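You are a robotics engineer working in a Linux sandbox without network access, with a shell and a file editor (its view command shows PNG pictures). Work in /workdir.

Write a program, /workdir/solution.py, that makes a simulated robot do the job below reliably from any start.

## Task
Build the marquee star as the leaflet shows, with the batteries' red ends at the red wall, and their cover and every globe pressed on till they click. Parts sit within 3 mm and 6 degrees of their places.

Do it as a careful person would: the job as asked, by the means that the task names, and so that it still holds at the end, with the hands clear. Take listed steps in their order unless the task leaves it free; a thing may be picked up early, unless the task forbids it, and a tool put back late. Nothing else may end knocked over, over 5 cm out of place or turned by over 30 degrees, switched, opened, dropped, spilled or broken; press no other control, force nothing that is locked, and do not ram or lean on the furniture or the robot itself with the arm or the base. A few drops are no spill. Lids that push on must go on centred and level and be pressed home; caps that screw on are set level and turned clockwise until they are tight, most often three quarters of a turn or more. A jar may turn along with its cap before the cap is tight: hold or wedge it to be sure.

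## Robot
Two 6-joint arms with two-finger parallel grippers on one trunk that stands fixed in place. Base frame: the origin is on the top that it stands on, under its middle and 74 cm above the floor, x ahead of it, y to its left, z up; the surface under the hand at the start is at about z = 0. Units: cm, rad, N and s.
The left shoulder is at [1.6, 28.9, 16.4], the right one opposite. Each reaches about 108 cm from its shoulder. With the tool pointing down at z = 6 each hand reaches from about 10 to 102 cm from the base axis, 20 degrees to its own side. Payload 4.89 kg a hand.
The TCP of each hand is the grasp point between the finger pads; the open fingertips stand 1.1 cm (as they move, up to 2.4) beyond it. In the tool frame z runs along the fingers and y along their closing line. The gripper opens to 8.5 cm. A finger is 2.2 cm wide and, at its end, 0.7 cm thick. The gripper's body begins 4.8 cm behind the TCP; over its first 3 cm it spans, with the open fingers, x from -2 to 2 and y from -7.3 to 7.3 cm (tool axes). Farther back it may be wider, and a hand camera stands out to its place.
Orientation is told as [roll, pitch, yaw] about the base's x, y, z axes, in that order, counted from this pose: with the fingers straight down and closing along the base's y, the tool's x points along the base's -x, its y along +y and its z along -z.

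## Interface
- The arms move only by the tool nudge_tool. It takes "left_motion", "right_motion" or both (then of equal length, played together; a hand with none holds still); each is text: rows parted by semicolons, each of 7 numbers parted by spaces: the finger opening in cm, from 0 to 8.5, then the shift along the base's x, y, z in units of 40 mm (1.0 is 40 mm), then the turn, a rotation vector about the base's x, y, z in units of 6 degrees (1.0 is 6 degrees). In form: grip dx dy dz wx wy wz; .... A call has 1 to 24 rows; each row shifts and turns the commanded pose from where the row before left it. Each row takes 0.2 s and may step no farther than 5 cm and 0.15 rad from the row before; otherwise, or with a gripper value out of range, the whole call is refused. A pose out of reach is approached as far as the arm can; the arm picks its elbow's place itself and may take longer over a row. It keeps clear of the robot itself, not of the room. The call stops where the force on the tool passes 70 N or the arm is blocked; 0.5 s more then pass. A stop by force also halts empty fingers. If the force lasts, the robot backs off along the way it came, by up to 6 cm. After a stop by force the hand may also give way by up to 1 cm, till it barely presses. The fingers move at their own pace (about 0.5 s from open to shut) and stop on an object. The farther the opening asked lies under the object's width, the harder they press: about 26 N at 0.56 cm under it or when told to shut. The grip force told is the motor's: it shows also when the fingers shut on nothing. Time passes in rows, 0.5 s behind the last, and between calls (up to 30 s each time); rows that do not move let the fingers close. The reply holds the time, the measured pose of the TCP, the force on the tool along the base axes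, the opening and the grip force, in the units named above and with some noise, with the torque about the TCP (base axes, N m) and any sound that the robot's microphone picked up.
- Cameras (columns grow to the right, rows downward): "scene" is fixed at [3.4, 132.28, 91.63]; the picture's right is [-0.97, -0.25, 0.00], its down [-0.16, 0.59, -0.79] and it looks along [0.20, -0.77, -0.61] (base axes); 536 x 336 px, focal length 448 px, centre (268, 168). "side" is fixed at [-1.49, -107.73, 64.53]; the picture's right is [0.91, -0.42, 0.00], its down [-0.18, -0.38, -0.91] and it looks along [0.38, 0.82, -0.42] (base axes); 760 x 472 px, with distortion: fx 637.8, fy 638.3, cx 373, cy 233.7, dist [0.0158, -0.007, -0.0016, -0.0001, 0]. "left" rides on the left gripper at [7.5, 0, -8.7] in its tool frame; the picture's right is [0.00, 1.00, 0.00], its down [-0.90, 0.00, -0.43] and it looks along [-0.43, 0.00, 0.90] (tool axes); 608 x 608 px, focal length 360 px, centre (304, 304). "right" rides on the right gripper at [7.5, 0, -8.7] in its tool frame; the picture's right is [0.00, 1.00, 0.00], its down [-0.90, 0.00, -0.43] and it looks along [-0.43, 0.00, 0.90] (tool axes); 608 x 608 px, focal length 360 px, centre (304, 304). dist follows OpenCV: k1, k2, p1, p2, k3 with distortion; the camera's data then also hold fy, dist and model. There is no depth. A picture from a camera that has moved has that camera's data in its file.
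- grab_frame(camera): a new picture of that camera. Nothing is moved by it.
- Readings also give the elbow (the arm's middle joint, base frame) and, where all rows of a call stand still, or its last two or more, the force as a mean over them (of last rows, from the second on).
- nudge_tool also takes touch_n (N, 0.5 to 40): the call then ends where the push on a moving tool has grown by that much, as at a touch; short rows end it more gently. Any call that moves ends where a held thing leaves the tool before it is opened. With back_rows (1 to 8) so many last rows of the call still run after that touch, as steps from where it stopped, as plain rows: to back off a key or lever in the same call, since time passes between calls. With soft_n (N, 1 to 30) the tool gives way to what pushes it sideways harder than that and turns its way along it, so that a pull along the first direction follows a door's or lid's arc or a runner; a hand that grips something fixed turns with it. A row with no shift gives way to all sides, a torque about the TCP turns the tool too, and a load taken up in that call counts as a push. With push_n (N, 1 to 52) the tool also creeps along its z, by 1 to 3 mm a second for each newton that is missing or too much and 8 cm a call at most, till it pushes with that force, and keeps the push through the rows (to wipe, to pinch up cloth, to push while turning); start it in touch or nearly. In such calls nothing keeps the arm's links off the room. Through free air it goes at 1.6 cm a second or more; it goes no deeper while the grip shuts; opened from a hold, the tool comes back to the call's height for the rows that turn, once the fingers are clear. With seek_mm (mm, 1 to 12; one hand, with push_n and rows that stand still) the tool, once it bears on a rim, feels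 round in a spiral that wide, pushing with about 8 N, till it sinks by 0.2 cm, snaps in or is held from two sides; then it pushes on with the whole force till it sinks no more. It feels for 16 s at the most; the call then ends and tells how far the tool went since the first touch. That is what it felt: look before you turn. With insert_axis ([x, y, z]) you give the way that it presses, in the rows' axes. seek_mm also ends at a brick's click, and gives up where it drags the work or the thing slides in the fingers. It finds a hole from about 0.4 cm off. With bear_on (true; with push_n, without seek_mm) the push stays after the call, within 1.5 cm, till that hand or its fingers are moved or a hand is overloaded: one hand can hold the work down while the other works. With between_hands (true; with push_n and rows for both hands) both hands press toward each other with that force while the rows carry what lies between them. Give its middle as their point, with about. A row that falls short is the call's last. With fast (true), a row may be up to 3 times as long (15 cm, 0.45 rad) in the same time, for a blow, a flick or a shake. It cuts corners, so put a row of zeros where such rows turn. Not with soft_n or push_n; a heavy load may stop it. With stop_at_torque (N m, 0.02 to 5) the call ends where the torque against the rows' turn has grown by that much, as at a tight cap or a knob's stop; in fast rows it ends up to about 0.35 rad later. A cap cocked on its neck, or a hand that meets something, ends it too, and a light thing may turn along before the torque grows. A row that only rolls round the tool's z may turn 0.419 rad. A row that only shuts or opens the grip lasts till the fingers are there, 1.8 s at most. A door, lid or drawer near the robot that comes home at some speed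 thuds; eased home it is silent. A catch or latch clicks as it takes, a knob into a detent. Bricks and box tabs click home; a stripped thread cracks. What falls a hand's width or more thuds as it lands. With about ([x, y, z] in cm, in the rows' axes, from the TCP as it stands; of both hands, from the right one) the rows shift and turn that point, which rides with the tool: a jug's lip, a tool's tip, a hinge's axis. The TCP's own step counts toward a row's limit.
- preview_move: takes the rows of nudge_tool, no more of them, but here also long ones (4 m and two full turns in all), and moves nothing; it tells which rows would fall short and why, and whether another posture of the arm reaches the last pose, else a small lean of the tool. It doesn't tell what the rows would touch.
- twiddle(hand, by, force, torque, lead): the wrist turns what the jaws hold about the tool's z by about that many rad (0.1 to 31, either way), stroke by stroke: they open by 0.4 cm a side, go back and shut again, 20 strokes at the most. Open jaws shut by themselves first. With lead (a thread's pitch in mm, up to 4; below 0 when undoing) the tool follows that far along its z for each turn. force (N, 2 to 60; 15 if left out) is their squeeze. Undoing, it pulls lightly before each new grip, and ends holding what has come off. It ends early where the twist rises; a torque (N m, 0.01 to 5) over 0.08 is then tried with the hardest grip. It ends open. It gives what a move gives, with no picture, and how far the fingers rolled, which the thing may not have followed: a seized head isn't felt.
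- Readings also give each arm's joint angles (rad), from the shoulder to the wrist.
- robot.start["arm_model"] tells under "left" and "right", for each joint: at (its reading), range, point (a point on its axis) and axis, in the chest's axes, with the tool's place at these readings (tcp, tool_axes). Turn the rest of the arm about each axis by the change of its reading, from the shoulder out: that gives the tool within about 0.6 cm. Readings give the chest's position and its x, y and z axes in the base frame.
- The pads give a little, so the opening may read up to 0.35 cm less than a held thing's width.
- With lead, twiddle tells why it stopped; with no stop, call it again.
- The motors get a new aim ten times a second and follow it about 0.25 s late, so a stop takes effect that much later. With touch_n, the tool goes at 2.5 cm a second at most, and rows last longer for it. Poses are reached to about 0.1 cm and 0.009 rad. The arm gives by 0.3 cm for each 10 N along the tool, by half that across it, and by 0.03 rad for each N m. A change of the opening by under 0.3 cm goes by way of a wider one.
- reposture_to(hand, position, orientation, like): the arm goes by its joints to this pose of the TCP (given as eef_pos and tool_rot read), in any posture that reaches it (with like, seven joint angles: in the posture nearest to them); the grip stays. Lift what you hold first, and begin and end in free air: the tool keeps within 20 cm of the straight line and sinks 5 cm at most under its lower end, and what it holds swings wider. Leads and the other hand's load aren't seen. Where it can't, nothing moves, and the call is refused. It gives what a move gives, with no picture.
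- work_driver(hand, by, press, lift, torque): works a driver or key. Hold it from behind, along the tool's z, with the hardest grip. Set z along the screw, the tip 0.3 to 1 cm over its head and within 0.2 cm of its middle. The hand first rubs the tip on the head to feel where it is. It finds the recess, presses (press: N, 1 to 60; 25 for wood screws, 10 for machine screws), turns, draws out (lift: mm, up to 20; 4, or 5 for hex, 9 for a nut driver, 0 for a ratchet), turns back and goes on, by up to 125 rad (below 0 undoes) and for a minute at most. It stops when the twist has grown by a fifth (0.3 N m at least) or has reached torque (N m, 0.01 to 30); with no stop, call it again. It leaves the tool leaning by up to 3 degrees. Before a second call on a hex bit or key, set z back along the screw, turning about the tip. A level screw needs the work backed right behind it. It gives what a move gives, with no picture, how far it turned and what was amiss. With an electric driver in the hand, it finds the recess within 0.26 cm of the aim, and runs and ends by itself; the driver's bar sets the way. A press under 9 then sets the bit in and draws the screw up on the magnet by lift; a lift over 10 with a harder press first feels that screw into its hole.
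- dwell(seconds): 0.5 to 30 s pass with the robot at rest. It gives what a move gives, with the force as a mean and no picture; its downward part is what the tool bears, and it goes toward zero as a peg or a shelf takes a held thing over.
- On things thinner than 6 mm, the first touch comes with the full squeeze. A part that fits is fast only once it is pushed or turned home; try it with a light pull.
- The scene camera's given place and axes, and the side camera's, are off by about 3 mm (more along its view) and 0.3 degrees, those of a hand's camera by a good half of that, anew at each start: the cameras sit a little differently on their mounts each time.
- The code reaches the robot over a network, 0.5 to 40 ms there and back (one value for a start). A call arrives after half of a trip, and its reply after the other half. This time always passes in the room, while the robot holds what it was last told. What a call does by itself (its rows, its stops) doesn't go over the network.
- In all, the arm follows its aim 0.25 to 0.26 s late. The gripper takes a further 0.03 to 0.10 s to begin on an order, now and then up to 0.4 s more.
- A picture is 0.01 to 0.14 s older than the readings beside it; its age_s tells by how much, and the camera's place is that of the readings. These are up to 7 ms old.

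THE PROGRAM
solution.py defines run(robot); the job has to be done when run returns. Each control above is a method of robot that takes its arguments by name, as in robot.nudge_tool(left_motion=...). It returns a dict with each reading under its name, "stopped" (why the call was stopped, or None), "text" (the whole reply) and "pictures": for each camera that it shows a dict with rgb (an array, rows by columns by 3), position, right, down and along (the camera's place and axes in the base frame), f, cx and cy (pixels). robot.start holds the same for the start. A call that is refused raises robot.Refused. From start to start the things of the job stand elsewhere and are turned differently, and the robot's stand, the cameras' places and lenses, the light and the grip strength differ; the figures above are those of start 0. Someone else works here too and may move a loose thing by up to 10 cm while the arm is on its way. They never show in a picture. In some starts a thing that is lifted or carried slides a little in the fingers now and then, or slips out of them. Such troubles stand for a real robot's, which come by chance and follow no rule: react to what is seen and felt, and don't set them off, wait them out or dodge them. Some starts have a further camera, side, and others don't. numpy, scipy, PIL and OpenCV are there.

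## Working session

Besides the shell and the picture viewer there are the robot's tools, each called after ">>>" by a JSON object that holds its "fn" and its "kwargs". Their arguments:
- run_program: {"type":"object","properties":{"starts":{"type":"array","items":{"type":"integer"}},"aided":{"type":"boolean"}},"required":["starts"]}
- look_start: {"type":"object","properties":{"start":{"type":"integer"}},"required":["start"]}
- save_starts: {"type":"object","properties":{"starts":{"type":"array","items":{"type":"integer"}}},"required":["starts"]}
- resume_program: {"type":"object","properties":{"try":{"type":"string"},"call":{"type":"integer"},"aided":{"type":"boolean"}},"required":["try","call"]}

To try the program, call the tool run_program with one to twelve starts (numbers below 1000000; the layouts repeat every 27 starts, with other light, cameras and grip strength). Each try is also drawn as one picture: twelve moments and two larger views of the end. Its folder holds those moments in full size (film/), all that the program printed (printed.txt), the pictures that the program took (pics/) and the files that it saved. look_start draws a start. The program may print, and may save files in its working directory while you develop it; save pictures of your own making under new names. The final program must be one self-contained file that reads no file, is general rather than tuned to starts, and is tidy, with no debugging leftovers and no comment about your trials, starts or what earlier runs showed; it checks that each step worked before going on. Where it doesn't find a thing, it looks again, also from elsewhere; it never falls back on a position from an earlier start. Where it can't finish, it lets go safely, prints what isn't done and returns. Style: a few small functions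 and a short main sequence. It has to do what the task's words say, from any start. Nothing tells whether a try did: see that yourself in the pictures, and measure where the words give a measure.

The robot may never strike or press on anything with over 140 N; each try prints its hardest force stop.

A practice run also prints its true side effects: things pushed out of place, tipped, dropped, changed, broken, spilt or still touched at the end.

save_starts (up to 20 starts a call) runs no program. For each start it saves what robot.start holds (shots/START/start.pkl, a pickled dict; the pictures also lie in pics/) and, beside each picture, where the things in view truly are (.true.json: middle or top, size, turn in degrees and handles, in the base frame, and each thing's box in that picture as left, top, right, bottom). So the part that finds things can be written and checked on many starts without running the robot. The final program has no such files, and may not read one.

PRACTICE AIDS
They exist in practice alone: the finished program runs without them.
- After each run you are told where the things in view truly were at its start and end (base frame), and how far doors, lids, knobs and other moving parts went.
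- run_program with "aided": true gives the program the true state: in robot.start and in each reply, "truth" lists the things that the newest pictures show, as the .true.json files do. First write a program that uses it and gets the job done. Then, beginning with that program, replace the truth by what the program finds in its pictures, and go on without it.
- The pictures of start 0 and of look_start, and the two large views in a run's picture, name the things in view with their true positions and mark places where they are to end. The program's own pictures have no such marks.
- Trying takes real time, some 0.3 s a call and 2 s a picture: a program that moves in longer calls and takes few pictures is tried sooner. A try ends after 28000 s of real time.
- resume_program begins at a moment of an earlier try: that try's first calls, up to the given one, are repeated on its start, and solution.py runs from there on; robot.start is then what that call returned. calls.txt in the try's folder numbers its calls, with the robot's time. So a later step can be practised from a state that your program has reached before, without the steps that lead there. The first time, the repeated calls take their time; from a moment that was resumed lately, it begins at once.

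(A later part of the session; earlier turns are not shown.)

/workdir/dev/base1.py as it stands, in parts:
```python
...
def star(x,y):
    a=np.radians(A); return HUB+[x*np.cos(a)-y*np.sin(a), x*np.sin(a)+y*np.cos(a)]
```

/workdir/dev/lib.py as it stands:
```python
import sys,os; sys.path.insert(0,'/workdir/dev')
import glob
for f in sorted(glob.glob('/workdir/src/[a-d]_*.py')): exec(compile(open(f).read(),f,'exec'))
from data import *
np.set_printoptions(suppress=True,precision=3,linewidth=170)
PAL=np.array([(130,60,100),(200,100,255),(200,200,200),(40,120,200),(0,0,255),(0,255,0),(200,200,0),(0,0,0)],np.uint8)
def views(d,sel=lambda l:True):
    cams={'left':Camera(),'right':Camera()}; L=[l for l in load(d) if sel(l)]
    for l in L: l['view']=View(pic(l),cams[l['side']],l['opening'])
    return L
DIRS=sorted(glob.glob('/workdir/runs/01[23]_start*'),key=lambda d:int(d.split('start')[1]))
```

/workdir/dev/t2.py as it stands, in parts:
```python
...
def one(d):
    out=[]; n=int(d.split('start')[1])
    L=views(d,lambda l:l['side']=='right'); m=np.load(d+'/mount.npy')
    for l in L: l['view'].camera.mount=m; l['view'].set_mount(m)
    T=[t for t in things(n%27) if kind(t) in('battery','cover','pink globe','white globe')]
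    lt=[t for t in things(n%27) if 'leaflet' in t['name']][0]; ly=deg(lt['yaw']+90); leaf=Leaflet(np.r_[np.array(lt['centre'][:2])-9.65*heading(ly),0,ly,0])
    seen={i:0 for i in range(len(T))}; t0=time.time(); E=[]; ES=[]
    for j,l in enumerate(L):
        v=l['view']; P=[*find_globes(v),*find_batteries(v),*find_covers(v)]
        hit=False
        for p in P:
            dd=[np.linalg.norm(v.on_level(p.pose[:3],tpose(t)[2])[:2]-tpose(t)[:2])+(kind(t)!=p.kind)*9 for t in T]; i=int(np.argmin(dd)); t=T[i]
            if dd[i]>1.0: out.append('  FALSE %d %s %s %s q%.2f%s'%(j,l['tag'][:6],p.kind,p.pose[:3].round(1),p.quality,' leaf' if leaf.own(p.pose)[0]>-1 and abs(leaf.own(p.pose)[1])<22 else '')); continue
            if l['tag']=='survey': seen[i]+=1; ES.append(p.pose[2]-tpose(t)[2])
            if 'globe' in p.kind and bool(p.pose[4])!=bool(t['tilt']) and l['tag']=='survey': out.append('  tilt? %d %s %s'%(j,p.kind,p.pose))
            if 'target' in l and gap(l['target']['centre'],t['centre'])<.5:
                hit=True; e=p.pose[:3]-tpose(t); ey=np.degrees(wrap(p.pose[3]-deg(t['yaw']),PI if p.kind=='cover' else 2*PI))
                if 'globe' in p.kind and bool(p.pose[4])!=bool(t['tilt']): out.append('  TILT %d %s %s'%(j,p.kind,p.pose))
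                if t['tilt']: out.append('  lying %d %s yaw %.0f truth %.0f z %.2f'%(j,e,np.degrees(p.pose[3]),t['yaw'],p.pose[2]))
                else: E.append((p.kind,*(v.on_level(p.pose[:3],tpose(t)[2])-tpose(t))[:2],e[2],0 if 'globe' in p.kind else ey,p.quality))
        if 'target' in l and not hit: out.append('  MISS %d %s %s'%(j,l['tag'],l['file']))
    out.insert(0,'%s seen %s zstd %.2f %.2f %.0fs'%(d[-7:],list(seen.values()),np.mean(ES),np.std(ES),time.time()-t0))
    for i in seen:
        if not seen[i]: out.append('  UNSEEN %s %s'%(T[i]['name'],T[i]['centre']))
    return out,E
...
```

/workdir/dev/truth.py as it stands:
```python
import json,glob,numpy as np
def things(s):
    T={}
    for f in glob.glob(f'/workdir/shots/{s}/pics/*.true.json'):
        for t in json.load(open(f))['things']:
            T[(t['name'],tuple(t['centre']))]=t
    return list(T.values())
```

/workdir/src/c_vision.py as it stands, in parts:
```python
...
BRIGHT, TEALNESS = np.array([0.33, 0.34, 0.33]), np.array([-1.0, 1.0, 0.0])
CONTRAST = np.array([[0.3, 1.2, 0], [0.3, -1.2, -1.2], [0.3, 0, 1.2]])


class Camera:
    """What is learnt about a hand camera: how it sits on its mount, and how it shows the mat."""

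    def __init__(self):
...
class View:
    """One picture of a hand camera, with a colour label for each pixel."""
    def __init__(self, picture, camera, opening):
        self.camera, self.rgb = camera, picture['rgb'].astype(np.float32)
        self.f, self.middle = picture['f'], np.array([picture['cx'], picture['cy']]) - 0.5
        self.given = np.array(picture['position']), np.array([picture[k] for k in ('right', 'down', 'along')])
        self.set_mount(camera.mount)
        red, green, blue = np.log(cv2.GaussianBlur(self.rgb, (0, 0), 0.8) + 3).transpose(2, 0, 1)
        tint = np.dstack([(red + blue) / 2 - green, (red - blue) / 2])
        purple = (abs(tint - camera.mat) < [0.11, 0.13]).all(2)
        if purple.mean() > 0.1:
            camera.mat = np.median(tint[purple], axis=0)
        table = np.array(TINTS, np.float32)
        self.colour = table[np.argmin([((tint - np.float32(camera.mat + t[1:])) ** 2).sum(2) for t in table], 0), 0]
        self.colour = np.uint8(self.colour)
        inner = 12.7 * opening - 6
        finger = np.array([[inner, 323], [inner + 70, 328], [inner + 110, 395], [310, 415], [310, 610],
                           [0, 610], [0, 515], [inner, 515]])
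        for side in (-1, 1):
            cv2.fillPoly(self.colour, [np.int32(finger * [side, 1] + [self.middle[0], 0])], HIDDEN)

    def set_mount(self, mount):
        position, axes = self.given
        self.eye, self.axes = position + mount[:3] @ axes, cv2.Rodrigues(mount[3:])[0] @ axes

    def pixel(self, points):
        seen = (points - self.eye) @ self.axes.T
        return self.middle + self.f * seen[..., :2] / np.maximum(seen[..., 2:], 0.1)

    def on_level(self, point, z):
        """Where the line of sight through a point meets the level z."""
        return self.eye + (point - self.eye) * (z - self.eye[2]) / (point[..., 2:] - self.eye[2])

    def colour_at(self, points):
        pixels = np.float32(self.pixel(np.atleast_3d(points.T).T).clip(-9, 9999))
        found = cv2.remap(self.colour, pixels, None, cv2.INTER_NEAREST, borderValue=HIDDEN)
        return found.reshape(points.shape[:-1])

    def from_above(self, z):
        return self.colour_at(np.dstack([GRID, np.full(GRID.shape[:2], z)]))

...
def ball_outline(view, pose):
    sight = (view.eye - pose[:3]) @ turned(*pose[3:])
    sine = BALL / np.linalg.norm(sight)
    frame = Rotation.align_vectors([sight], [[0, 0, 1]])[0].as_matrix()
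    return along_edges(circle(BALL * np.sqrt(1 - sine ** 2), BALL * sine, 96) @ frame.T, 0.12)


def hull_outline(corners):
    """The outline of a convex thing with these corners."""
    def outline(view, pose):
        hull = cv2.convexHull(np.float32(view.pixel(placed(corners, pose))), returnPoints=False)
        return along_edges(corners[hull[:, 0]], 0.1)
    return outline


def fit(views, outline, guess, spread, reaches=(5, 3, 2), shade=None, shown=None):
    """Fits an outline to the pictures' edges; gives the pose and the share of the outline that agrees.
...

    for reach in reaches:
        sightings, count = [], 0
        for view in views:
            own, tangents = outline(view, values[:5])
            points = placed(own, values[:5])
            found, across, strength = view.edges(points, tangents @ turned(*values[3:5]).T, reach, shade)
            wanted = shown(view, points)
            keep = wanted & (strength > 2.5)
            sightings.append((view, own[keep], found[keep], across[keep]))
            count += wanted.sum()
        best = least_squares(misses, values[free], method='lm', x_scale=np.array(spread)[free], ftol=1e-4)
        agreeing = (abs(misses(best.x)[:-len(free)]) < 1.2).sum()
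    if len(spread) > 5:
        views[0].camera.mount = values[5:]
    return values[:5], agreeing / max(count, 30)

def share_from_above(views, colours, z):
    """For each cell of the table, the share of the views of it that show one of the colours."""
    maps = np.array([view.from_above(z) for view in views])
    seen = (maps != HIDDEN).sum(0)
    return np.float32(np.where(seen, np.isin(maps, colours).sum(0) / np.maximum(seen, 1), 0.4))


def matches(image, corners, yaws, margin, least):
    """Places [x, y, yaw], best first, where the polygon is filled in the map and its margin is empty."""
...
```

View /workdir/v/a.png

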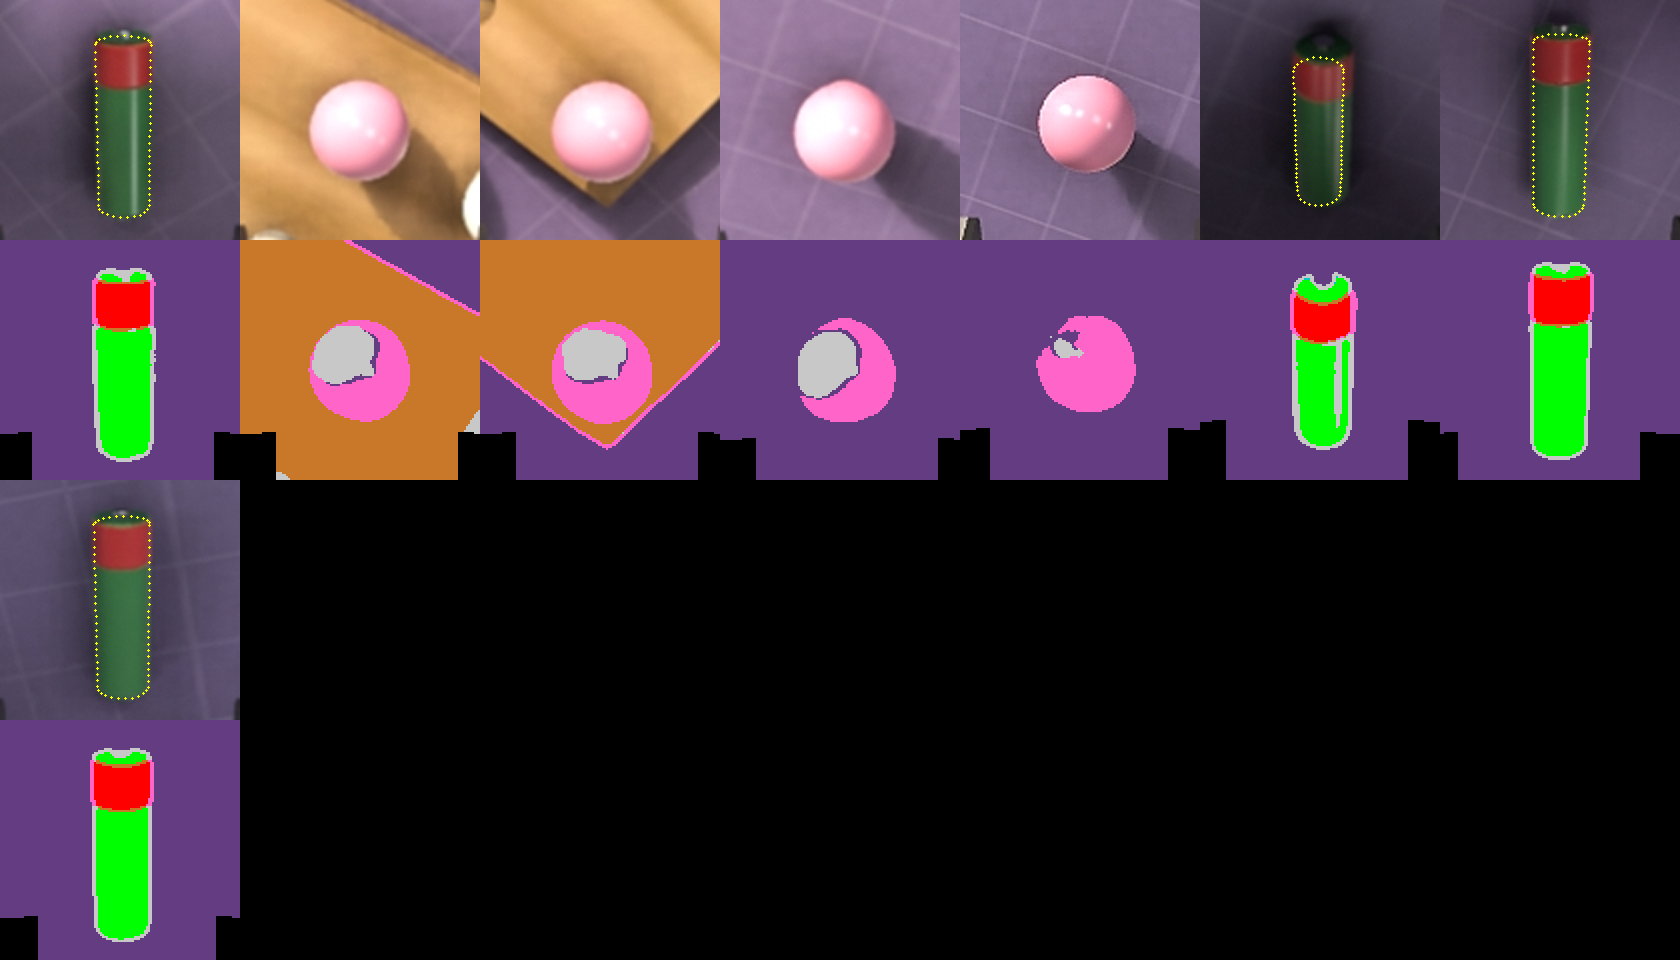

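```bash
cd /workdir && cat > src/a_head.py <<'E'
"""Builds the marquee star: batteries, cover, face, white globes, pink globes.

Lengths are in cm, angles in rad. A pose is [x, y, z, yaw, pitch]. The right hand fits the
small parts and the left hand the face. Everything is found with the two hand cameras.
"""
import copy
from dataclasses import dataclass, replace

import cv2
import numpy as np
from scipy import ndimage
from scipy.optimize import least_squares
from scipy.spatial.transform import Rotation

deg = np.radians
PI = np.pi


# ---------------------------------------------------------------- geometry

def wrap(angle, period=2 * PI):
    return (angle + period / 2) % period - period / 2


def heading(angle):
    return np.stack([np.cos(angle), np.sin(angle)], -1)


def bearing(vector):
    return np.arctan2(vector[1], vector[0])


def gap(a, b):
    """The distance between two places, seen from above."""
    return np.linalg.norm(np.asarray(a)[..., :2] - np.asarray(b)[..., :2], axis=-1)


def turned(yaw, pitch=0.0):
    cy, sy, cp, sp = np.cos(yaw), np.sin(yaw), np.cos(pitch), np.sin(pitch)
    return np.array([[cy * cp, -sy, cy * sp], [sy * cp, cy, sy * sp], [-sp, 0, cp]])


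def facing(direction):
    """Axes whose z points this way."""
    return turned(bearing(direction), np.arctan2(np.hypot(*direction[:2]), direction[2]))


def tool_axes(pose):
    return turned(*pose[3:]) * [-1, 1, -1]


def placed(points, pose):
    """Points of a thing's own frame in the base frame."""
    return np.asarray(points) @ turned(*pose[3:]).T + pose[:3]


def at_height(pose, z):
    return np.r_[pose[:2], z, pose[3:]]


def backed(pose, distance):
    """The pose, moved back along the fingers."""
    return np.r_[placed([0, 0, distance], pose), pose[3:]]


def star_corners(tip, notch):
    return np.c_[heading(np.arange(10) * PI / 5) * np.tile([tip, notch], 5)[:, None], np.zeros(10)]


def box_corners(length, width, heights=(0,)):
    return np.array([[x * length / 2, y * width / 2, z] for z in heights
                     for x, y in ((1, 1), (-1, 1), (-1, -1), (1, -1))])


def circle(radius, z=0.0, count=32):
    return np.c_[radius * heading(np.arange(count) * 2 * PI / count), np.full(count, z)]


def along_edges(corners, spacing):
    """Points along a closed polygon, and the direction of its edge at each."""
    edges = np.roll(corners, -1, 0) - corners
    ends = np.cumsum(np.linalg.norm(edges, axis=1))
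    way = np.arange(spacing / 2, ends[-1], spacing)
    index = np.searchsorted(ends, way)
    unit = edges[index] / np.linalg.norm(edges[index], axis=1)[:, None]
    return corners[index] + edges[index] - unit * (ends[index] - way)[:, None], unit


def spheres(points, radius):
    return np.c_[points, np.full(len(points), radius)]


# ---------------------------------------------------------------- the robot and the kit

BASES = {'left': np.array([6.0, 42.0]), 'right': np.array([6.0, -42.0])}
ARM_OFFSET, WRIST_HEIGHT, FINGERTIP = 13.3, 24.2, 2.35
SURVEY_HEIGHT, CARRY_HEIGHT = 32.0, 12.0
# Where each hand looks at the table from (x, y, turn, lean); it waits at the last place
STATIONS = {'left': [(48, 25, 0, 0), (36, 25, 0, 15), (50, 52, 0, 0), (42, 60, 0, 20)],
            'right': [(48, -12, -20, 0), (36, 12, -50, 15), (22, -2, -30, 20), (32, -18, 20, 20),
                      (40, -44, 15, 20), (52, -40, 0, 0)]}

LEAFLET_SIZE = np.array([19.3, 42.0, 26.5])
RIM, BALL, NECK_END, LYING = 4.72, 1.3, 2.05, deg(73)
RIM_OUTSIDE, RIM_INSIDE, FACE = star_corners(15.48, 7.9), star_corners(14.62, 7.465), star_corners(14.43, 7.36)
LEDS = star_corners(10.27, 5.18)
BATTERY = np.vstack([circle(0.725, end) for end in (-2.4, 2.4)])[:, ::-1]
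COVER = box_corners(5.9, 5.2, (-0.25, 0))
NECK = np.vstack([circle(0.7, 0), circle(0.7, 1)])


@dataclass
class Kind:
    """How a kind of part is handled. Its origin is the middle of its plate's top, of its ball or of its axis."""
    rest: float  # the origin's height when it stands on the table
    grip: float  # the height of the gripped point over the origin
    room: float  # the room for the fingertips under that point
    widths: tuple  # between the pads: in the proper grip, and crosswise
    turns: int  # in how many turns it fits its place
    entry: float  # a part that touches higher than this over its seat has missed the opening
    force: float  # presses it home
    solid: np.ndarray  # spheres that fill it

    @property
    def radius(self):
        return max(gap(self.solid, [0, 0]) + self.solid[:, 3])


GLOBE = Kind(2.05, 0, 1.3, (2.5, 2.5), 24, 0.4, 16, np.array([[0, 0, 0, BALL], [0, 0, -1.4, 0.7]]))
KINDS = {
    'battery': Kind(0.725, 0, 0.7, (1.45, 4.9), 1, 1.05, 20, spheres(np.outer(np.arange(-2, 3), [0.9, 0, 0]), 0.75)),
    'cover': Kind(0.3, 0.4, 0.45, (1.17, 3.4), 2, 0.6, 14,
                  np.r_[spheres(along_edges(COVER[4:], 0.5)[0], 0.1), spheres(box_corners(2.6, 0.4), 0.8)]),
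    'face': Kind(0.4, 0.65, 0.7, (3.4, 3.4), 5, 0.4, 0,
                 np.r_[spheres(along_edges(FACE, 0.7)[0], 0.1), [[0, 0, 0, 2]]]),
    'white globe': GLOBE, 'pink globe': GLOBE}
BODY = np.r_[spheres(along_edges(star_corners(15.05, 7.7), 0.5)[0] + [0, 0, RIM - 0.3], 0.35),
             spheres(LEDS + [0, 0, 3], 0.85), spheres(LEDS + [0, 0, 4.4], 0.3),
             spheres(along_edges(box_corners(5.2, 5.9, [2.2]), 0.5)[0], 0.25)]


@dataclass(eq=False)
class Part:
    """A battery's yaw points to its red end; a lying globe has a pitch, and its neck points away from its yaw."""
    name: str
    pose: np.ndarray
    quality: float = 1.0


# The leaflet's steps, in the body's frame: x points to a tip, and the red wall lies toward -y
STEPS = [Part('battery', np.array([-1.345, 0, 1.7, -PI / 2, 0])),
         Part('battery', np.array([1.345, 0, 1.7, -PI / 2, 0])),
         Part('cover', np.array([0, 0, 2.75, PI / 2, 0])),
         Part('face', np.array([0, 0, 4.0, 0, 0])),
         *[Part('white globe', np.r_[led[:2], 6.0, 0, 0]) for led in LEDS[1::2]],
         *[Part('pink globe', np.r_[led[:2], 6.0, 0, 0]) for led in LEDS[0::2]]]


class Trouble(Exception):
    """An attempt has failed."""
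E
cat > src/b_arm.py <<'E'


# ---------------------------------------------------------------- moving

@dataclass
class Hold:
    """How a part sits between the fingers."""
    name: str
    width: float
    offset: np.ndarray  # its origin in the tool's frame
    turn: float  # its yaw less the hand's
    lean: float  # the hand's pitch when it is put down
    rest: float  # the height of its origin when it is put down
    ready: bool  # whether it can be fitted in this grip

    def hand_pose(self, origin, yaw):
        """The hand's pose that brings the part to this place and yaw."""
        pose = np.r_[origin, yaw - self.turn, self.lean]
        return np.r_[origin - tool_axes(pose) @ self.offset, pose[3:]]


class Arm:
    """One arm. It keeps count of the commanded pose (aim, aim_axes), from which all rows start."""

    def __init__(self, robot, side):
        self.robot, self.side, self.base, self.camera = robot, side, BASES[side], Camera()
        self.read(robot.start)
        self.grip, self.hold, self.clicked = 8.5, None, False
        self.aim = self.wound(np.r_[self.pos, bearing(self.axes[:, 1]) - PI / 2, 0])
        self.aim_axes = self.axes

    def read(self, reply):
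        self.pos = np.array(reply[self.side + '_eef_pos'], float)
        self.axes = Rotation.from_euler('xyz', reply[self.side + '_tool_rot']).as_matrix() * [-1, 1, -1]
        self.opening = reply[self.side + '_opening']

    def look(self):
        return View(self.robot.grab_frame(camera=self.side)['pictures'][self.side], self.camera, self.opening)

    def wrist(self, pose):
        return backed(pose, WRIST_HEIGHT)[:2] - self.base

    def twist(self, pose):
        """How far the last joint is from the middle of its range at this pose."""
        skew = np.arcsin(min(1.0, ARM_OFFSET / np.linalg.norm(self.wrist(pose))))
        return pose[3] - bearing(self.wrist(pose)) - np.sign(self.base[1]) * skew

    def wound(self, pose):
        """The same pose, with the yaw that lies within the last joint's range."""
        twist = self.twist(pose)
        return pose + [0, 0, 0, wrap(twist) - twist, 0]

    def at_ease(self, pose):
        return abs(wrap(self.twist(pose))) < 2.8 and np.linalg.norm(self.wrist(pose)) > 21

    def station(self, x, y, turn=0, lean=0, z=SURVEY_HEIGHT):
        """The pose at this place whose yaw is so many degrees from the middle of the last joint's range."""
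        return np.array([x, y, z, deg(turn) - self.twist(np.array([x, y, z, 0, 0])), deg(lean)])

    def rows(self, poses):
        """The rows that lead from the commanded pose through these poses."""
        rows, pos, axes = [], self.aim[:3], self.aim_axes
        for pose in poses:
            turn = Rotation.from_matrix(tool_axes(pose) @ axes.T).as_rotvec() / deg(6)
            rows.append(' '.join('%.5f' % v for v in [self.grip, *(pose[:3] - pos) / 4, *turn]))
            pos, axes = pose[:3], tool_axes(pose)
        return {self.side + '_motion': '; '.join(rows)}

    def reaches(self, poses):
        try:
            return 'every row is in reach' in self.robot.preview_move(**self.rows(poses))['text']
        except self.robot.Refused:
            return False

    def send(self, poses, **options):
        """Makes one call, and tells whether it ran to its end."""
        reply = self.robot.nudge_tool(**self.rows(poses), **options)
        self.read(reply)
        self.clicked |= 'snap' in reply['text']
        short = 'out of reach' in reply['text']
        end = np.array(poses[-1], float)
        if short or reply['stopped']:
            way = np.concatenate([np.linspace(a, b, 20) for a, b in zip([self.aim, *poses], poses)])
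            end = min(way, key=lambda p: np.linalg.norm(p[:3] - self.pos) + np.linalg.norm(tool_axes(p) - self.axes))
        self.aim, self.aim_axes = end, tool_axes(end)
        if short or 'is now the measured one' in reply['text']:
            self.aim[:3], self.aim_axes = self.pos, self.axes
        if self.hold and self.opening < self.hold.width - 0.6:
            name, self.hold = self.hold.name, None
            raise Trouble(f'the {name} left the fingers')
        return not (short or reply['stopped'])

    def move(self, *poses, step=3.0, rest=0, **options):
        """Goes through the poses in rows of at most step cm, and then rests for some rows."""
        way = [self.aim]
        for pose in poses:
            change = pose - way[-1]
            count = max(1, np.linalg.norm(change[:3]) / step, np.linalg.norm(change[3:]) / 0.12)
            way += list(np.linspace(way[-1], pose, int(np.ceil(count)) + 1)[1:])
        way = way[1:] + way[-1:] * rest
        if not all(self.send(way[i:i + 24], **options) for i in range(0, len(way), 24)):
            return False
        if rest:
            error = self.pos - self.aim[:3]
            self.aim[:3] += error * np.where(abs(error) > 0.2, 0.8, 0.1)
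        return True

    def set_grip(self, opening):
        self.grip = opening
        self.send([self.aim])

    def let_go(self):
        width, self.hold = self.hold.width, None
        self.set_grip(width + (0.6 if width < 2 else 1.0))

    def withdraw(self):
        """Goes back along the fingers to the height for travelling."""
        if self.aim[2] < CARRY_HEIGHT - 0.5:
            self.move(backed(self.aim, min(10, CARRY_HEIGHT - self.aim[2])), step=1.5)

    def route(self, goal, leaflet):
        """Poses that lead to goal. The hand travels upright, well away from the robot and the leaflet."""
        if gap(self.aim, goal) < 4 and np.linalg.norm(goal[3:] - self.aim[3:]) < 0.5:
            return [goal]
        way = np.linspace(self.aim, goal, 9)
        sag = KINDS[self.hold.name].radius * abs(np.sin(self.hold.lean)) if self.hold else 0
        way[:, 2], way[:, 4] = max(self.aim[2], goal[2], CARRY_HEIGHT + sag), 0
        for pose in way:
            if leaflet and pose[2] < SURVEY_HEIGHT - 1:
                pose[:2] = leaflet.pushed_off(pose[:2], 11)
            for centre, radius in ((np.zeros(2), 20), (self.base, 32)):
                pose[:2] = centre + (pose[:2] - centre) * max(1, radius / gap(pose, centre))
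        return [*way, goal]
E
python - <<'E'
p='/workdir/src/c_vision.py'; s=open(p).read()
s=s.replace("""CONTRAST = np.array([[0.3, 1.2, 0], [0.3, -1.2, -1.2], [0.3, 0, 1.2]])
""","""CONTRAST = np.array([[0.3, 1.2, 0], [0.3, -1.2, -1.2], [0.3, 0, 1.2]])
# Colours, as the logarithms of purple over green and of red over blue, counted from the mat's
MAT, PINK, GREY, WOOD, RED, GREEN, TEAL, HIDDEN = range(8)
TINTS = [(MAT, 0, 0), (PINK, 0.14, 0.23), (PINK, -0.02, 0.17), (GREY, -0.22, 0.09), (GREY, -0.22, 0.02),
         (WOOD, -0.28, 0.37), (RED, 0.25, 0.5), (RED, 0.02, 0.45), (GREEN, -0.58, 0.04), (TEAL, -0.48, -0.2)]
""")
i=s.index("        table = np.array(TINTS"); j=s.index("    def set_mount")
s=s[:i]+'''        misses = [((tint - np.float32(camera.mat + shift)) ** 2).sum(2) for _, *shift in TINTS]
        self.painted = np.uint8([label for label, *_ in TINTS])[np.argmin(misses, 0)]
        self.glare = (self.rgb[..., 0] > 230) & np.isin(self.painted, (MAT, GREY))
        self.painted[self.glare] = GREY
        self.colour = self.painted.copy()
        inner = 12.7 * opening - 6
        finger = np.array([[inner, 323], [inner + 70, 328], [inner + 110, 395], [310, 415], [310, 610],
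                           [0, 610], [0, 515], [inner, 515]])
        for side in (-1, 1):
            self.hide(finger * [side, 1] + [self.middle[0], 0])

    def hide(self, polygon):
        cv2.fillPoly(self.colour, [np.int32(polygon)], HIDDEN)

    def only(self, *colours):
        """The same view, bright in these colours and black elsewhere."""
        view = copy.copy(self)
        view.rgb = np.float32(100 * np.isin(self.painted, colours))[..., None].repeat(3, 2)
        return view

'''+s[j:]
s=s.replace('''    def colour_at(self, points):
        pixels''','''    def ray(self, pixels):
        return np.c_[(pixels - self.middle) / self.f, np.ones(len(pixels))] @ self.axes

    def colour_at(self, points):
        pixels''')
s=s.replace('''    def from_above(self, z):''','''    def share(self, points, *colours):
        return np.isin(self.colour_at(points), colours).mean()

    def beside_ball(self, points, centre):
        """Which of the points the ball at centre leaves in sight."""
        sight = (points - self.eye) / np.linalg.norm(points - self.eye, axis=1)[:, None]
        return np.linalg.norm(np.cross(centre - self.eye, sight), axis=1) > BALL + 0.06

    def from_above(self, z):''')
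s=s.replace('''    frame = Rotation.align_vectors([sight], [[0, 0, 1]])[0].as_matrix()
    return along_edges(circle(BALL * np.sqrt(1 - sine ** 2), BALL * sine, 96) @ frame.T, 0.12)
''','''    return along_edges(circle(BALL * np.sqrt(1 - sine ** 2), BALL * sine, 96) @ facing(sight).T, 0.12)
''')
s=s.replace('''def hull_outline(corners):
    """The outline of a convex thing with these corners."""
    def outline(view, pose):
        hull = cv2.convexHull(np.float32(view.pixel(placed(corners, pose))), returnPoints=False)
        return along_edges(corners[hull[:, 0]], 0.1)
    return outline
''','''def hull_outline(corners, spacing=0.1):
    """The outline of a convex thing with these corners."""
    def outline(view, pose):
        hull = cv2.convexHull(np.float32(view.pixel(placed(corners, pose))), returnPoints=False)
        return along_edges(corners[hull[:, 0]], spacing)
    return outline


def neck_outline(centre):
    """The outline of the neck of the globe whose ball is at centre; the pose is that of the neck's end."""
    def outline(view, pose):
        return hull_outline(NECK @ facing(centre - pose[:3]).T, 0.04)(view, pose)
    return outline
''')
s=s.replace("""            keep = wanted & (strength > 2.5)""","""            keep = wanted & (strength > 2.5)""")
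open(p,'w').write(s)
E
cat > src/d_find.py <<'E'


# ---------------------------------------------------------------- finding

@dataclass
class Leaflet:
    """The leaflet's easel: the middle of its front edge on the table, and the direction in which it leans."""
    pose: np.ndarray

    def own(self, point):
        return (point[:2] - self.pose[:2]) @ turned(self.pose[3])[:2, :2]

    def pushed_off(self, point, margin):
        """The nearest point before or beside the easel that keeps this margin."""
        x, y = self.own(point)
        half = LEAFLET_SIZE[1] / 2 + margin
        if x > -margin and abs(y) < half:
            x, y = (-margin, y) if x + margin < half - abs(y) else (x, np.sign(y) * half)
        return placed([x, y, 0], self.pose)[:2]

    def solid(self):
        depth, width, height = LEAFLET_SIZE
        back, side, up = np.mgrid[0:depth:1.0, -width / 2:width / 2 + 0.1:1.0, 0:height:1.0]
        inside = up <= back * np.tan(deg(63))
        shell = np.stack([back, side, up], -1)[inside & ~ndimage.binary_erosion(inside)]
        return spheres(placed(shell, self.pose), 0.5)


def find_leaflet(views):
    """The leaflet has a straight front edge on the mat, and teal stars on the slope behind it."""
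    covered = np.float32(share_from_above(views, [MAT], 0) < 0.45)
    front = box_corners(8, LEAFLET_SIZE[1]) + [4, 0, 0]
    up, side = np.mgrid[1:10:0.5, -20:20:0.5].reshape(2, -1)
    for x, y, yaw in matches(covered, front, deg(np.arange(-40, 41, 2)), 2.5, 0.3):
        pose = np.array([x, y, 0, yaw, 0])
        colours = np.array([view.colour_at(placed(np.c_[up / 2, side, up], pose)) for view in views])
        seen = (colours != HIDDEN).sum()
        if np.isin(colours, [GREY, TEAL]).sum() > 0.8 * seen and (colours == TEAL).sum() > 0.015 * seen:
            return Leaflet(np.r_[placed([-0.5, 0, 0], pose), yaw, 0])
    raise Trouble('the leaflet is not in sight')


def stars(views, colour, z):
    """Rough poses of large stars of this colour, the best first."""
    found = matches(share_from_above(views, [colour], z), FACE, deg(np.arange(0, 72, 3)), 3, 0.45)
    return [np.array([x, y, z, yaw, 0]) for x, y, yaw in found]


def fit_rim(views, guess, reaches=(10, 5, 2), mount=()):
    return fit(views, rim_outline, at_height(guess, RIM), [0.5, 0.5, 0, 0.03, 0, *mount], reaches, BRIGHT)


def red_wall_yaw(views, star):
    """Of the body's five turns, the one that has the red wall on its right."""
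    wall = np.array([[x, -2.8, z] for x in np.linspace(-2.2, 2.2, 12) for z in (1.8, 2.1, 2.39)])
    yaws = star[3] + np.arange(5) * 2 * PI / 5
    red = [sum(view.share(placed(wall, [*star[:2], 0, yaw, 0]), RED) for view in views) for yaw in yaws]
    if max(red) < 0.3:
        raise Trouble('the red wall is not in sight')
    return yaws[np.argmax(red)]


def fit_neck(view, centre, end, reaches):
    """Fits the end of a globe's neck, at the height of the guess."""
    pose, quality = fit([view], neck_outline(centre), np.r_[end, 0, 0], [0.3, 0.3, 0, 0, 0], reaches,
                        shown=lambda view, points: view.beside_ball(points, centre))
    return pose[:3], quality


def globe_pose(view, centre, colours):
    """Tells by the neck whether a globe stands or lies, and which way."""
    spots = np.vstack([circle(r, z, 10) for r in (0.25, 0.55) for z in (-1.3, -1.6, -1.9)])
    flanks = np.array([[0, side, z] for side in (-1.05, 1.05) for z in (-1.3, -1.6, -1.9)] + [[0, 0, -2.8]])

    def evidence(pose):
        neck = placed(spots, pose)
        shown = (2 * np.isin(view.colour_at(neck), colours) - 1)[view.beside_ball(neck, centre)].sum()
        return shown - (30 * view.share(placed(flanks, pose), *colours) + 5 if pose[4] else 0)

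    yaws = deg(np.arange(0, 360, 4))
    scores = np.array([evidence(np.r_[centre, yaw, LYING]) for yaw in yaws])
    if scores.max() <= max(0, evidence(np.r_[centre, 0, 0])):
        return np.r_[centre, 0, 0]
    pose = np.r_[centre, bearing(np.maximum(scores - 0.7 * scores.max(), 0) @ heading(yaws)), LYING]
    end, quality = fit_neck(view, centre, placed([0, 0, -NECK_END], pose), (4, 2))
    return np.r_[centre, bearing(centre - end), LYING] if quality > 0.6 else pose


def find_globes(view):
    pink = ndimage.binary_fill_holes(ndimage.binary_opening((view.colour == PINK) | view.glare, iterations=2))
    for mask in (pink, view.colour == GREY):
        depth = cv2.distanceTransform(np.uint8(mask), cv2.DIST_L2, 5)
        peaks, count = ndimage.label((depth == ndimage.maximum_filter(depth, 9)) & (depth > 5))
        for row, column in ndimage.center_of_mass(depth, peaks, range(1, count + 1)):
            ray = view.ray(np.array([[column, row]]))[0]
            distance = view.f * BALL / (depth[round(row), round(column)] + 0.5)
            level = (2.2 - view.eye[2]) / min(ray[2], -1e-3)
            if not 0.7 < distance / level < 1.3 or level > 60:
                continue
            guess = np.r_[view.eye + ray * np.clip(distance, 0.7 * level, 1.05 * level), 0, 0]
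            pose, quality = fit([view], ball_outline, guess, [3, 3, 3, 0, 0], (4, 2, 1.5))
            inside = pose[:3] + np.vstack([circle(r, 0, 16) for r in (0.5, 0.8, 1.1)]) @ view.axes
            around = pose[:3] + circle(1.7) @ view.axes
            name, colours = ('pink globe', [PINK, RED]) if view.share(inside, PINK) > 0.2 else ('white globe', [GREY])
            if quality > 0.65 and view.share(inside, GREY, *colours) > 0.85 and view.share(around, HIDDEN) < 0.2:
                yield Part(name, globe_pose(view, pose[:3], colours), quality)


def fit_battery(view, guess, spread, shown=None):
    rough, _ = fit([view.only(GREEN, RED)], hull_outline(BATTERY), guess, spread, (14, 7, 4), BRIGHT, shown)
    return fit([view], hull_outline(BATTERY), rough, spread, (2.5, 2), None, shown)


def find_batteries(view):
    labels, count = ndimage.label(ndimage.binary_closing(view.colour == GREEN))
    for label in np.flatnonzero(np.bincount(labels.flat)[1:] > 100) + 1:
        points = view.on_level(view.eye + view.ray(np.argwhere(labels == label)[:, ::-1]), 0.9)
        middle, way = points.mean(0), np.linalg.eigh(np.cov(points.T))[1][:, 2]
        ends = [view.share(middle + np.linspace(1.6, 3.0, 8)[:, None] * sign * way, RED) for sign in (1, -1)]
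        way = way * np.sign(ends[0] - ends[1])
        if max(ends) > 0.2 and 0.7 < np.std(points @ way) < 1.8:
            pose, quality = fit_battery(view, np.r_[middle + 0.5 * way, bearing(way), 0], [1, 1, 0.3, 0.2, 0])
            if quality > 0.55 and view.share(placed(BATTERY, pose), HIDDEN) < 0.1:
                yield Part('battery', pose, quality)


def find_covers(view):
    grey = share_from_above([view], [GREY], 0.3)
    for x, y, yaw in matches(grey, COVER[4:], deg(np.arange(0, 180, 10)), 0.8, 0.5)[:3]:
        fits = [fit([view], hull_outline(COVER), [x, y, 0.3, yaw + turn, 0], [1, 1, 0.5, 0.2, 0], (8, 4, 2))
                for turn in (0, PI / 2)]
        pose, quality = max(fits, key=lambda result: result[1])
        if quality > 0.87 and view.share(placed(along_edges(COVER[4:], 0.3)[0], pose), HIDDEN) < 0.25:
            yield Part('cover', pose, quality)


def find_faces(view):
    for guess in stars([view], TEAL, 0.4)[:1]:
        pose, quality = fit([view], face_outline, guess, [1, 1, 0.5, 0.1, 0], (10, 5, 2), TEALNESS)
        if quality > 0.7:
            yield Part('face', pose, quality)


FINDERS = {'battery': find_batteries, 'cover': find_covers, 'face': find_faces,
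           'white globe': find_globes, 'pink globe': find_globes}
E
sed -i 's/p\.kind/p.name/g' dev/t2.py
python - <<'E'
p='/workdir/dev/t2.py'; s=open(p).read()
s=s.replace("if t['tilt']: out.append","if t['tilt'] and 'globe' in p.name: out.append")
s=s.replace("if dd[i]>1.0:","if not -.7<p.pose[2]<7.5: continue\n            if dd[i]>1.0:")
open(p,'w').write(s)
E
time python dev/t2.py
```

```text
_start1 seen [0, 0, 5, 4, 5, 5, 4, 2, 4, 2, 2, 5, 6] zstd -0.09 0.18 16s
  UNSEEN green battery [17.5, 10.8, 0.7]
  UNSEEN green battery [19.2, 1.5, 0.7]
  FALSE 4 survey battery [17.9 12.1  1.8] q0.62
   nfalse 1 ntilt 3
_start2 seen [0, 0, 7, 4, 6, 3, 5, 4, 3, 4, 5, 5, 3] zstd -0.14 0.17 19s
  MISS 9 green battery /workdir/runs/013_start2/pics/053_right.png
  lying 16 [-0.035  0.216  0.166] yaw 91 truth -5 z 1.37
  UNSEEN green battery [12.3, -27.2, 0.7]
  UNSEEN green battery [5.4, -9.3, 0.7]
  FALSE 1 survey battery [ 13.1 -26.4   0.7] q0.72
  FALSE 2 survey battery [  5.5 -10.6   1.4] q0.66
   nfalse 2 ntilt 7
_start4 seen [0, 0, 3, 3, 3, 4, 3, 5, 2, 3, 4, 5, 2] zstd -0.01 0.43 14s
  MISS 9 green battery /workdir/runs/013_start4/pics/039_right.png
  UNSEEN green battery [7.7, -11.2, 0.7]
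  UNSEEN green battery [15.6, -32.2, 0.7]
   nfalse 0 ntilt 4
_start5 seen [0, 0, 4, 4, 5, 3, 4, 5, 3, 6, 3, 4, 4] zstd -0.15 0.15 17s
  MISS 9 green battery /workdir/runs/013_start5/pics/039_right.png
  MISS 10 green battery /workdir/runs/013_start5/pics/042_right.png
  UNSEEN green battery [6.9, -7.2, 0.7]
  UNSEEN green battery [20.8, 12.9, 0.7]
   nfalse 0 ntilt 6
_start7 seen [0, 0, 4, 3, 4, 3, 6, 3, 2, 2, 9, 2, 6] zstd 0.30 0.30 26s
  UNSEEN green battery [8.8, -16.0, 0.7]
  UNSEEN green battery [12.7, 10.0, 0.7]
  FALSE 4 survey battery [12.9 11.2  0.7] q0.66
   nfalse 1 ntilt 5
start10 seen [0, 0, 6, 4, 4, 3, 3, 3, 3, 5, 3, 3, 6] zstd -0.18 0.22 17s
  lying 12 [ 0.001 -0.379  0.1  ] yaw -106 truth -148 z 1.30
  lying 16 [ 0.12  -0.408  0.12 ] yaw -83 truth -42 z 1.32
  UNSEEN green battery [15.3, -49.1, 0.7]
  UNSEEN green battery [4.0, -27.0, 0.7]
  FALSE 3 survey battery [  2.6 -27.1   0.4] q0.77
   nfalse 1 ntilt 1
start12 seen [0, 0, 4, 3, 6, 3, 7, 2, 4, 5, 4, 3, 8] zstd -0.04 0.23 24s
  MISS 9 green battery /workdir/runs/013_start12/pics/039_right.png
  UNSEEN green battery [12.4, -8.6, 0.7]
  UNSEEN green battery [18.2, 12.0, 0.7]
   nfalse 0 ntilt 6
start15 seen [0, 0, 4, 2, 2, 6, 5, 4, 3, 2, 2, 4, 4] zstd -0.15 0.40 19s
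  MISS 10 green battery /workdir/runs/013_start15/pics/057_right.png
  lying 13 [ 0.278 -0.066  0.255] yaw -9 truth -83 z 1.46
  UNSEEN green battery [10.4, 6.9, 0.7]
  UNSEEN green battery [18.3, -30.6, 0.7]
  FALSE 4 survey battery [10.4  5.3  0.9] q0.62
   nfalse 1 ntilt 0
start16 seen [0, 0, 2, 4, 3, 3, 2, 5, 2, 4, 5, 3, 4] zstd -0.18 0.20 19s
  lying 20 [ 0.065 -0.343  0.09 ] yaw -86 truth -170 z 1.29
  UNSEEN green battery [41.7, -22.3, 0.7]
  UNSEEN green battery [12.0, 12.5, 0.7]
  FALSE 0 survey battery [ 42.7 -21.9   1. ] q0.68
   nfalse 1 ntilt 0
start17 seen [0, 1, 4, 4, 4, 4, 4, 6, 2, 6, 2, 2, 3] zstd -0.10 0.24 18s
  MISS 10 green battery /workdir/runs/013_start17/pics/050_right.png
  UNSEEN green battery [11.0, 4.5, 0.7]
  FALSE 2 survey battery [ 26.7 -34.9   0.4] q0.63
  FALSE 4 survey battery [11.3  5.8  1.5] q0.60
   nfalse 2 ntilt 2
start18 seen [0, 0, 3, 4, 4, 5, 4, 4, 5, 4, 3, 4, 6] zstd -0.19 0.28 22s
  MISS 9 green battery /workdir/runs/013_start18/pics/039_right.png
  MISS 10 green battery /workdir/runs/013_start18/pics/042_right.png
  lying 13 [-0.212 -0.086  0.192] yaw -139 truth -53 z 1.39
  UNSEEN green battery [17.1, 16.2, 0.7]
  UNSEEN green battery [20.8, -16.0, 0.7]
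   nfalse 0 ntilt 5
start19 seen [0, 0, 7, 3, 5, 5, 5, 2, 3, 5, 5, 2, 3] zstd -0.09 0.30 19s
  MISS 10 green battery /workdir/runs/013_start19/pics/051_right.png
  UNSEEN green battery [39.9, 9.7, 0.7]
  UNSEEN green battery [30.3, -38.0, 0.7]
   nfalse 0 ntilt 3
start25 seen [0, 0, 3, 3, 6, 5, 5, 2, 5, 1, 3, 3, 2] zstd -0.12 0.30 20s
  MISS 9 green battery /workdir/runs/013_start25/pics/040_right.png
  MISS 10 green battery /workdir/runs/013_start25/pics/044_right.png
  lying 12 [-0.256 -0.066  0.217] yaw 172 truth 42 z 1.42
  UNSEEN green battery [11.0, -6.9, 0.7]
  UNSEEN green battery [41.0, -34.5, 0.7]
  FALSE 2 survey battery [10.3 -7.9 -0. ] q0.55
   nfalse 1 ntilt 0
start26 seen [0, 0, 3, 2, 5, 4, 8, 4, 4, 5, 8, 4, 7] zstd 0.21 0.19 22s
  MISS 10 green battery /workdir/runs/013_start26/pics/044_right.png
  lying 16 [-0.31   0.098  0.131] yaw 157 truth 64 z 1.33
  UNSEEN green battery [41.5, -33.5, 0.7]
  UNSEEN green battery [19.5, -14.0, 0.7]
  FALSE 1 survey white globe [ 49.1 -54.9   5.7] q0.66
  FALSE 1 survey battery [ 42.9 -32.3   0.6] q0.56
  FALSE 4 survey battery [ 18.9 -13.    0.9] q0.71
   nfalse 3 ntilt 2
battery 15 mean [ 0.095  0.113 -0.165 -0.243  0.84 ] std [0.14  0.209 0.432 0.464 0.15 ] min [-0.08  -0.205 -1.27  -1.07   0.553] max [0.37  0.461 0.29  0.5   1.   ]
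cover 15 mean [ 0.021  0.011 -0.021  0.005  1.   ] std [0.052 0.075 0.043 0.287 0.001] min [-0.084 -0.158 -0.083 -0.662  0.995] max [0.126 0.125 0.075 0.493 1.   ]
pink globe 60 mean [ 0.032  0.005 -0.004  0.     0.993] std [0.054 0.062 0.062 0.    0.018] min [-0.064 -0.111 -0.137  0.     0.912] max [0.136 0.145 0.15  0.    1.   ]
white globe 72 mean [0.021 0.013 0.028 0.    0.988] std [0.057 0.053 0.066 0.    0.022] min [-0.112 -0.111 -0.106  0.     0.926] max [0.151 0.117 0.2   0.    1.   ]
real	3m6.914s
user	5m21.756s
sys	0m6.592s
```

```bash
cd /workdir && sed -i 's/np.float32(view.pixel(placed(corners, pose))), returnPoints=False)/np.float32(view.pixel(placed(corners, pose))), clockwise=True, returnPoints=False)/' src/c_vision.py && sed 's/P=\[\*find_globes(v),\*find_batteries(v),\*find_covers(v)\]/P=[*find_batteries(v)]/; s/in(.battery.,.cover.,.pink globe.,.white globe.)\]/in("battery",)]/; s/if .target. in l and not hit/if "green" in l["tag"] and not hit/' dev/t2.py > dev/t2b.py && python dev/t2b.py; python - <<'E'
import sys; sys.path.insert(0,'/workdir/dev')
from truth import things
import numpy as np
for n in range(27):
    T={t['name']:t for t in things(n)}
    f=T['star face']; s=T['marquee star']
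    h=lambda t,k: np.array(t['centre'][:2])-k*np.array([np.cos(np.radians(t['yaw']+90)),np.sin(np.radians(t['yaw']+90))])
    print(n,'face',h(f,1.37).round(0),'r %.0f'%np.linalg.norm(h(f,1.37)-[6,42]),'star',h(s,1.45).round(0),s['yaw'],end=' | ' if n%2==0 else '\n')
E
```

```text
_start1 seen [2, 2] zstd -0.42 0.46 1s
   nfalse 0 ntilt 0
_start2 seen [3, 1] zstd -0.45 0.22 1s
   nfalse 0 ntilt 0
_start4 seen [1, 3] zstd -0.83 0.57 1s
   nfalse 0 ntilt 0
_start5 seen [1, 1] zstd -0.63 0.19 1s
   nfalse 0 ntilt 0
_start7 seen [1, 1] zstd -0.49 0.73 1s
   nfalse 0 ntilt 0
start10 seen [1, 2] zstd -0.99 0.35 1s
   nfalse 0 ntilt 0
start12 seen [3, 0] zstd -0.65 0.32 1s
  UNSEEN green battery [18.2, 12.0, 0.7]
   nfalse 0 ntilt 0
start15 seen [2, 1] zstd -0.99 0.16 1s
   nfalse 0 ntilt 0
start16 seen [2, 0] zstd -0.21 0.12 1s
  UNSEEN green battery [12.0, 12.5, 0.7]
   nfalse 0 ntilt 0
start17 seen [1, 2] zstd -0.47 0.37 1s
   nfalse 0 ntilt 0
start18 seen [0, 4] zstd -0.54 0.24 1s
  UNSEEN green battery [17.1, 16.2, 0.7]
   nfalse 0 ntilt 0
start19 seen [3, 1] zstd -0.78 0.37 1s
   nfalse 0 ntilt 0
start25 seen [2, 3] zstd -0.72 0.32 1s
   nfalse 0 ntilt 0
start26 seen [2, 3] zstd -0.41 0.16 1s
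   nfalse 0 ntilt 0
battery 28 mean [ 0.025  0.033 -0.086  0.067  0.953] std [0.068 0.088 0.24  0.383 0.057] min [-0.07  -0.095 -0.75  -0.495  0.801] max [0.22  0.256 0.149 1.091 1.   ]
0 face [37. 56.] r 34 star [30. 16.] -95.0 | 1 face [32. 52.] r 27 star [37. 13.] -90.0
2 face [33. 43.] r 27 star [36.  5.] 176.0 | 3 face [29. 49.] r 24 star [38. 15.] -93.0
4 face [34. 40.] r 29 star [36.  6.] -91.0 | 5 face [28. 39.] r 22 star [38.  5.] -88.0
6 face [36. 49.] r 31 star [24. 14.] -89.0 | 7 face [37. 51.] r 32 star [38. 13.] 7.0
8 face [30. 60.] r 30 star [31. 21.] -94.0 | 9 face [33. 55.] r 30 star [30. 19.] -81.0
10 face [36. 28.] r 33 star [30. -5.] -94.0 | 11 face [37. 58.] r 35 star [31. 23.] -97.0
12 face [36. 53.] r 32 star [36. 17.] -95.0 | 13 face [31. 47.] r 25 star [34. 13.] -90.0
14 face [52. 48.] r 47 star [26. 14.] -89.0 | 15 face [27. 55.] r 25 star [27. 20.] -91.0
16 face [30. 45.] r 24 star [33.  3.] -88.0 | 17 face [32. 39.] r 26 star [34.  8.] -90.0
18 face [32. 49.] r 26 star [36. 14.] -92.0 | 19 face [44. 50.] r 39 star [22. 10.] 0.0
20 face [34. 43.] r 28 star [34.  6.] -102.0 | 21 face [34. 47.] r 29 star [34. 13.] -90.0
22 face [34. 46.] r 28 star [34. 13.] -90.0 | 23 face [38. 51.] r 33 star [35. 13.] -88.0
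24 face [44. 56.] r 41 star [34. 22.] -88.0 | 25 face [27. 50.] r 22 star [31. 13.] -94.0
26 face [33. 49.] r 28 star [23. 17.] -89.0 | 
```

```bash
cd /workdir && python - <<'E'
p='/workdir/src/c_vision.py'; s=open(p).read()
s=s.replace("view.rgb = np.float32(100 * np.isin(self.painted, colours))[..., None].repeat(3, 2)","view.rgb = np.float32(100 * ndimage.binary_dilation(np.isin(self.painted, colours)))[..., None].repeat(3, 2)")
open(p,'w').write(s)
p='/workdir/src/d_find.py'; s=open(p).read()
i=s.index('def fit_battery'); j=s.index('def find_batteries')
s=s[:i]+'''def fit_battery(view, guess, spread, shown=None):
    return fit([view.only(GREEN, RED)], hull_outline(BATTERY), guess, spread, (14, 7, 3), BRIGHT, shown)


'''+s[j:]
s=s.replace("np.r_[middle + 0.5 * way, bearing(way), 0], [1, 1, 0.3, 0.2, 0])","np.r_[middle + 0.5 * way, bearing(way), 0], [1, 1, 0, 0.2, 0])")
s=s.replace("[:, ::-1]), 0.9)","[:, ::-1]), 0.725)")
open(p,'w').write(s)
E
python dev/t2b.py
```

```text
_start1 seen [3, 2] zstd -0.00 0.00 1s
  MISS 10 green battery /workdir/runs/013_start1/pics/041_right.png
   nfalse 0 ntilt 0
_start2 seen [3, 2] zstd 0.00 0.00 1s
   nfalse 0 ntilt 0
_start4 seen [1, 2] zstd -0.00 0.00 1s
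   nfalse 0 ntilt 0
_start5 seen [2, 1] zstd 0.00 0.00 1s
   nfalse 0 ntilt 0
_start7 seen [2, 2] zstd 0.00 0.00 1s
   nfalse 0 ntilt 0
start10 seen [1, 2] zstd 0.00 0.00 1s
   nfalse 0 ntilt 0
start12 seen [3, 1] zstd 0.00 0.00 1s
   nfalse 0 ntilt 0
start15 seen [3, 3] zstd 0.00 0.00 1s
   nfalse 0 ntilt 0
start16 seen [4, 2] zstd 0.00 0.00 1s
   nfalse 0 ntilt 0
start17 seen [3, 2] zstd 0.00 0.00 1s
   nfalse 0 ntilt 0
start18 seen [1, 4] zstd 0.00 0.00 1s
   nfalse 0 ntilt 0
start19 seen [3, 2] zstd 0.00 0.00 1s
  MISS 10 green battery /workdir/runs/013_start19/pics/051_right.png
   nfalse 0 ntilt 0
start25 seen [3, 4] zstd 0.00 0.00 1s
   nfalse 0 ntilt 0
start26 seen [4, 4] zstd 0.00 0.00 1s
   nfalse 0 ntilt 0
battery 26 mean [ 0.017  0.03  -0.     0.03   0.773] std [0.069 0.078 0.    0.546 0.114] min [-0.108 -0.106 -0.    -1.312  0.574] max [0.186 0.197 0.    0.891 0.979]
```

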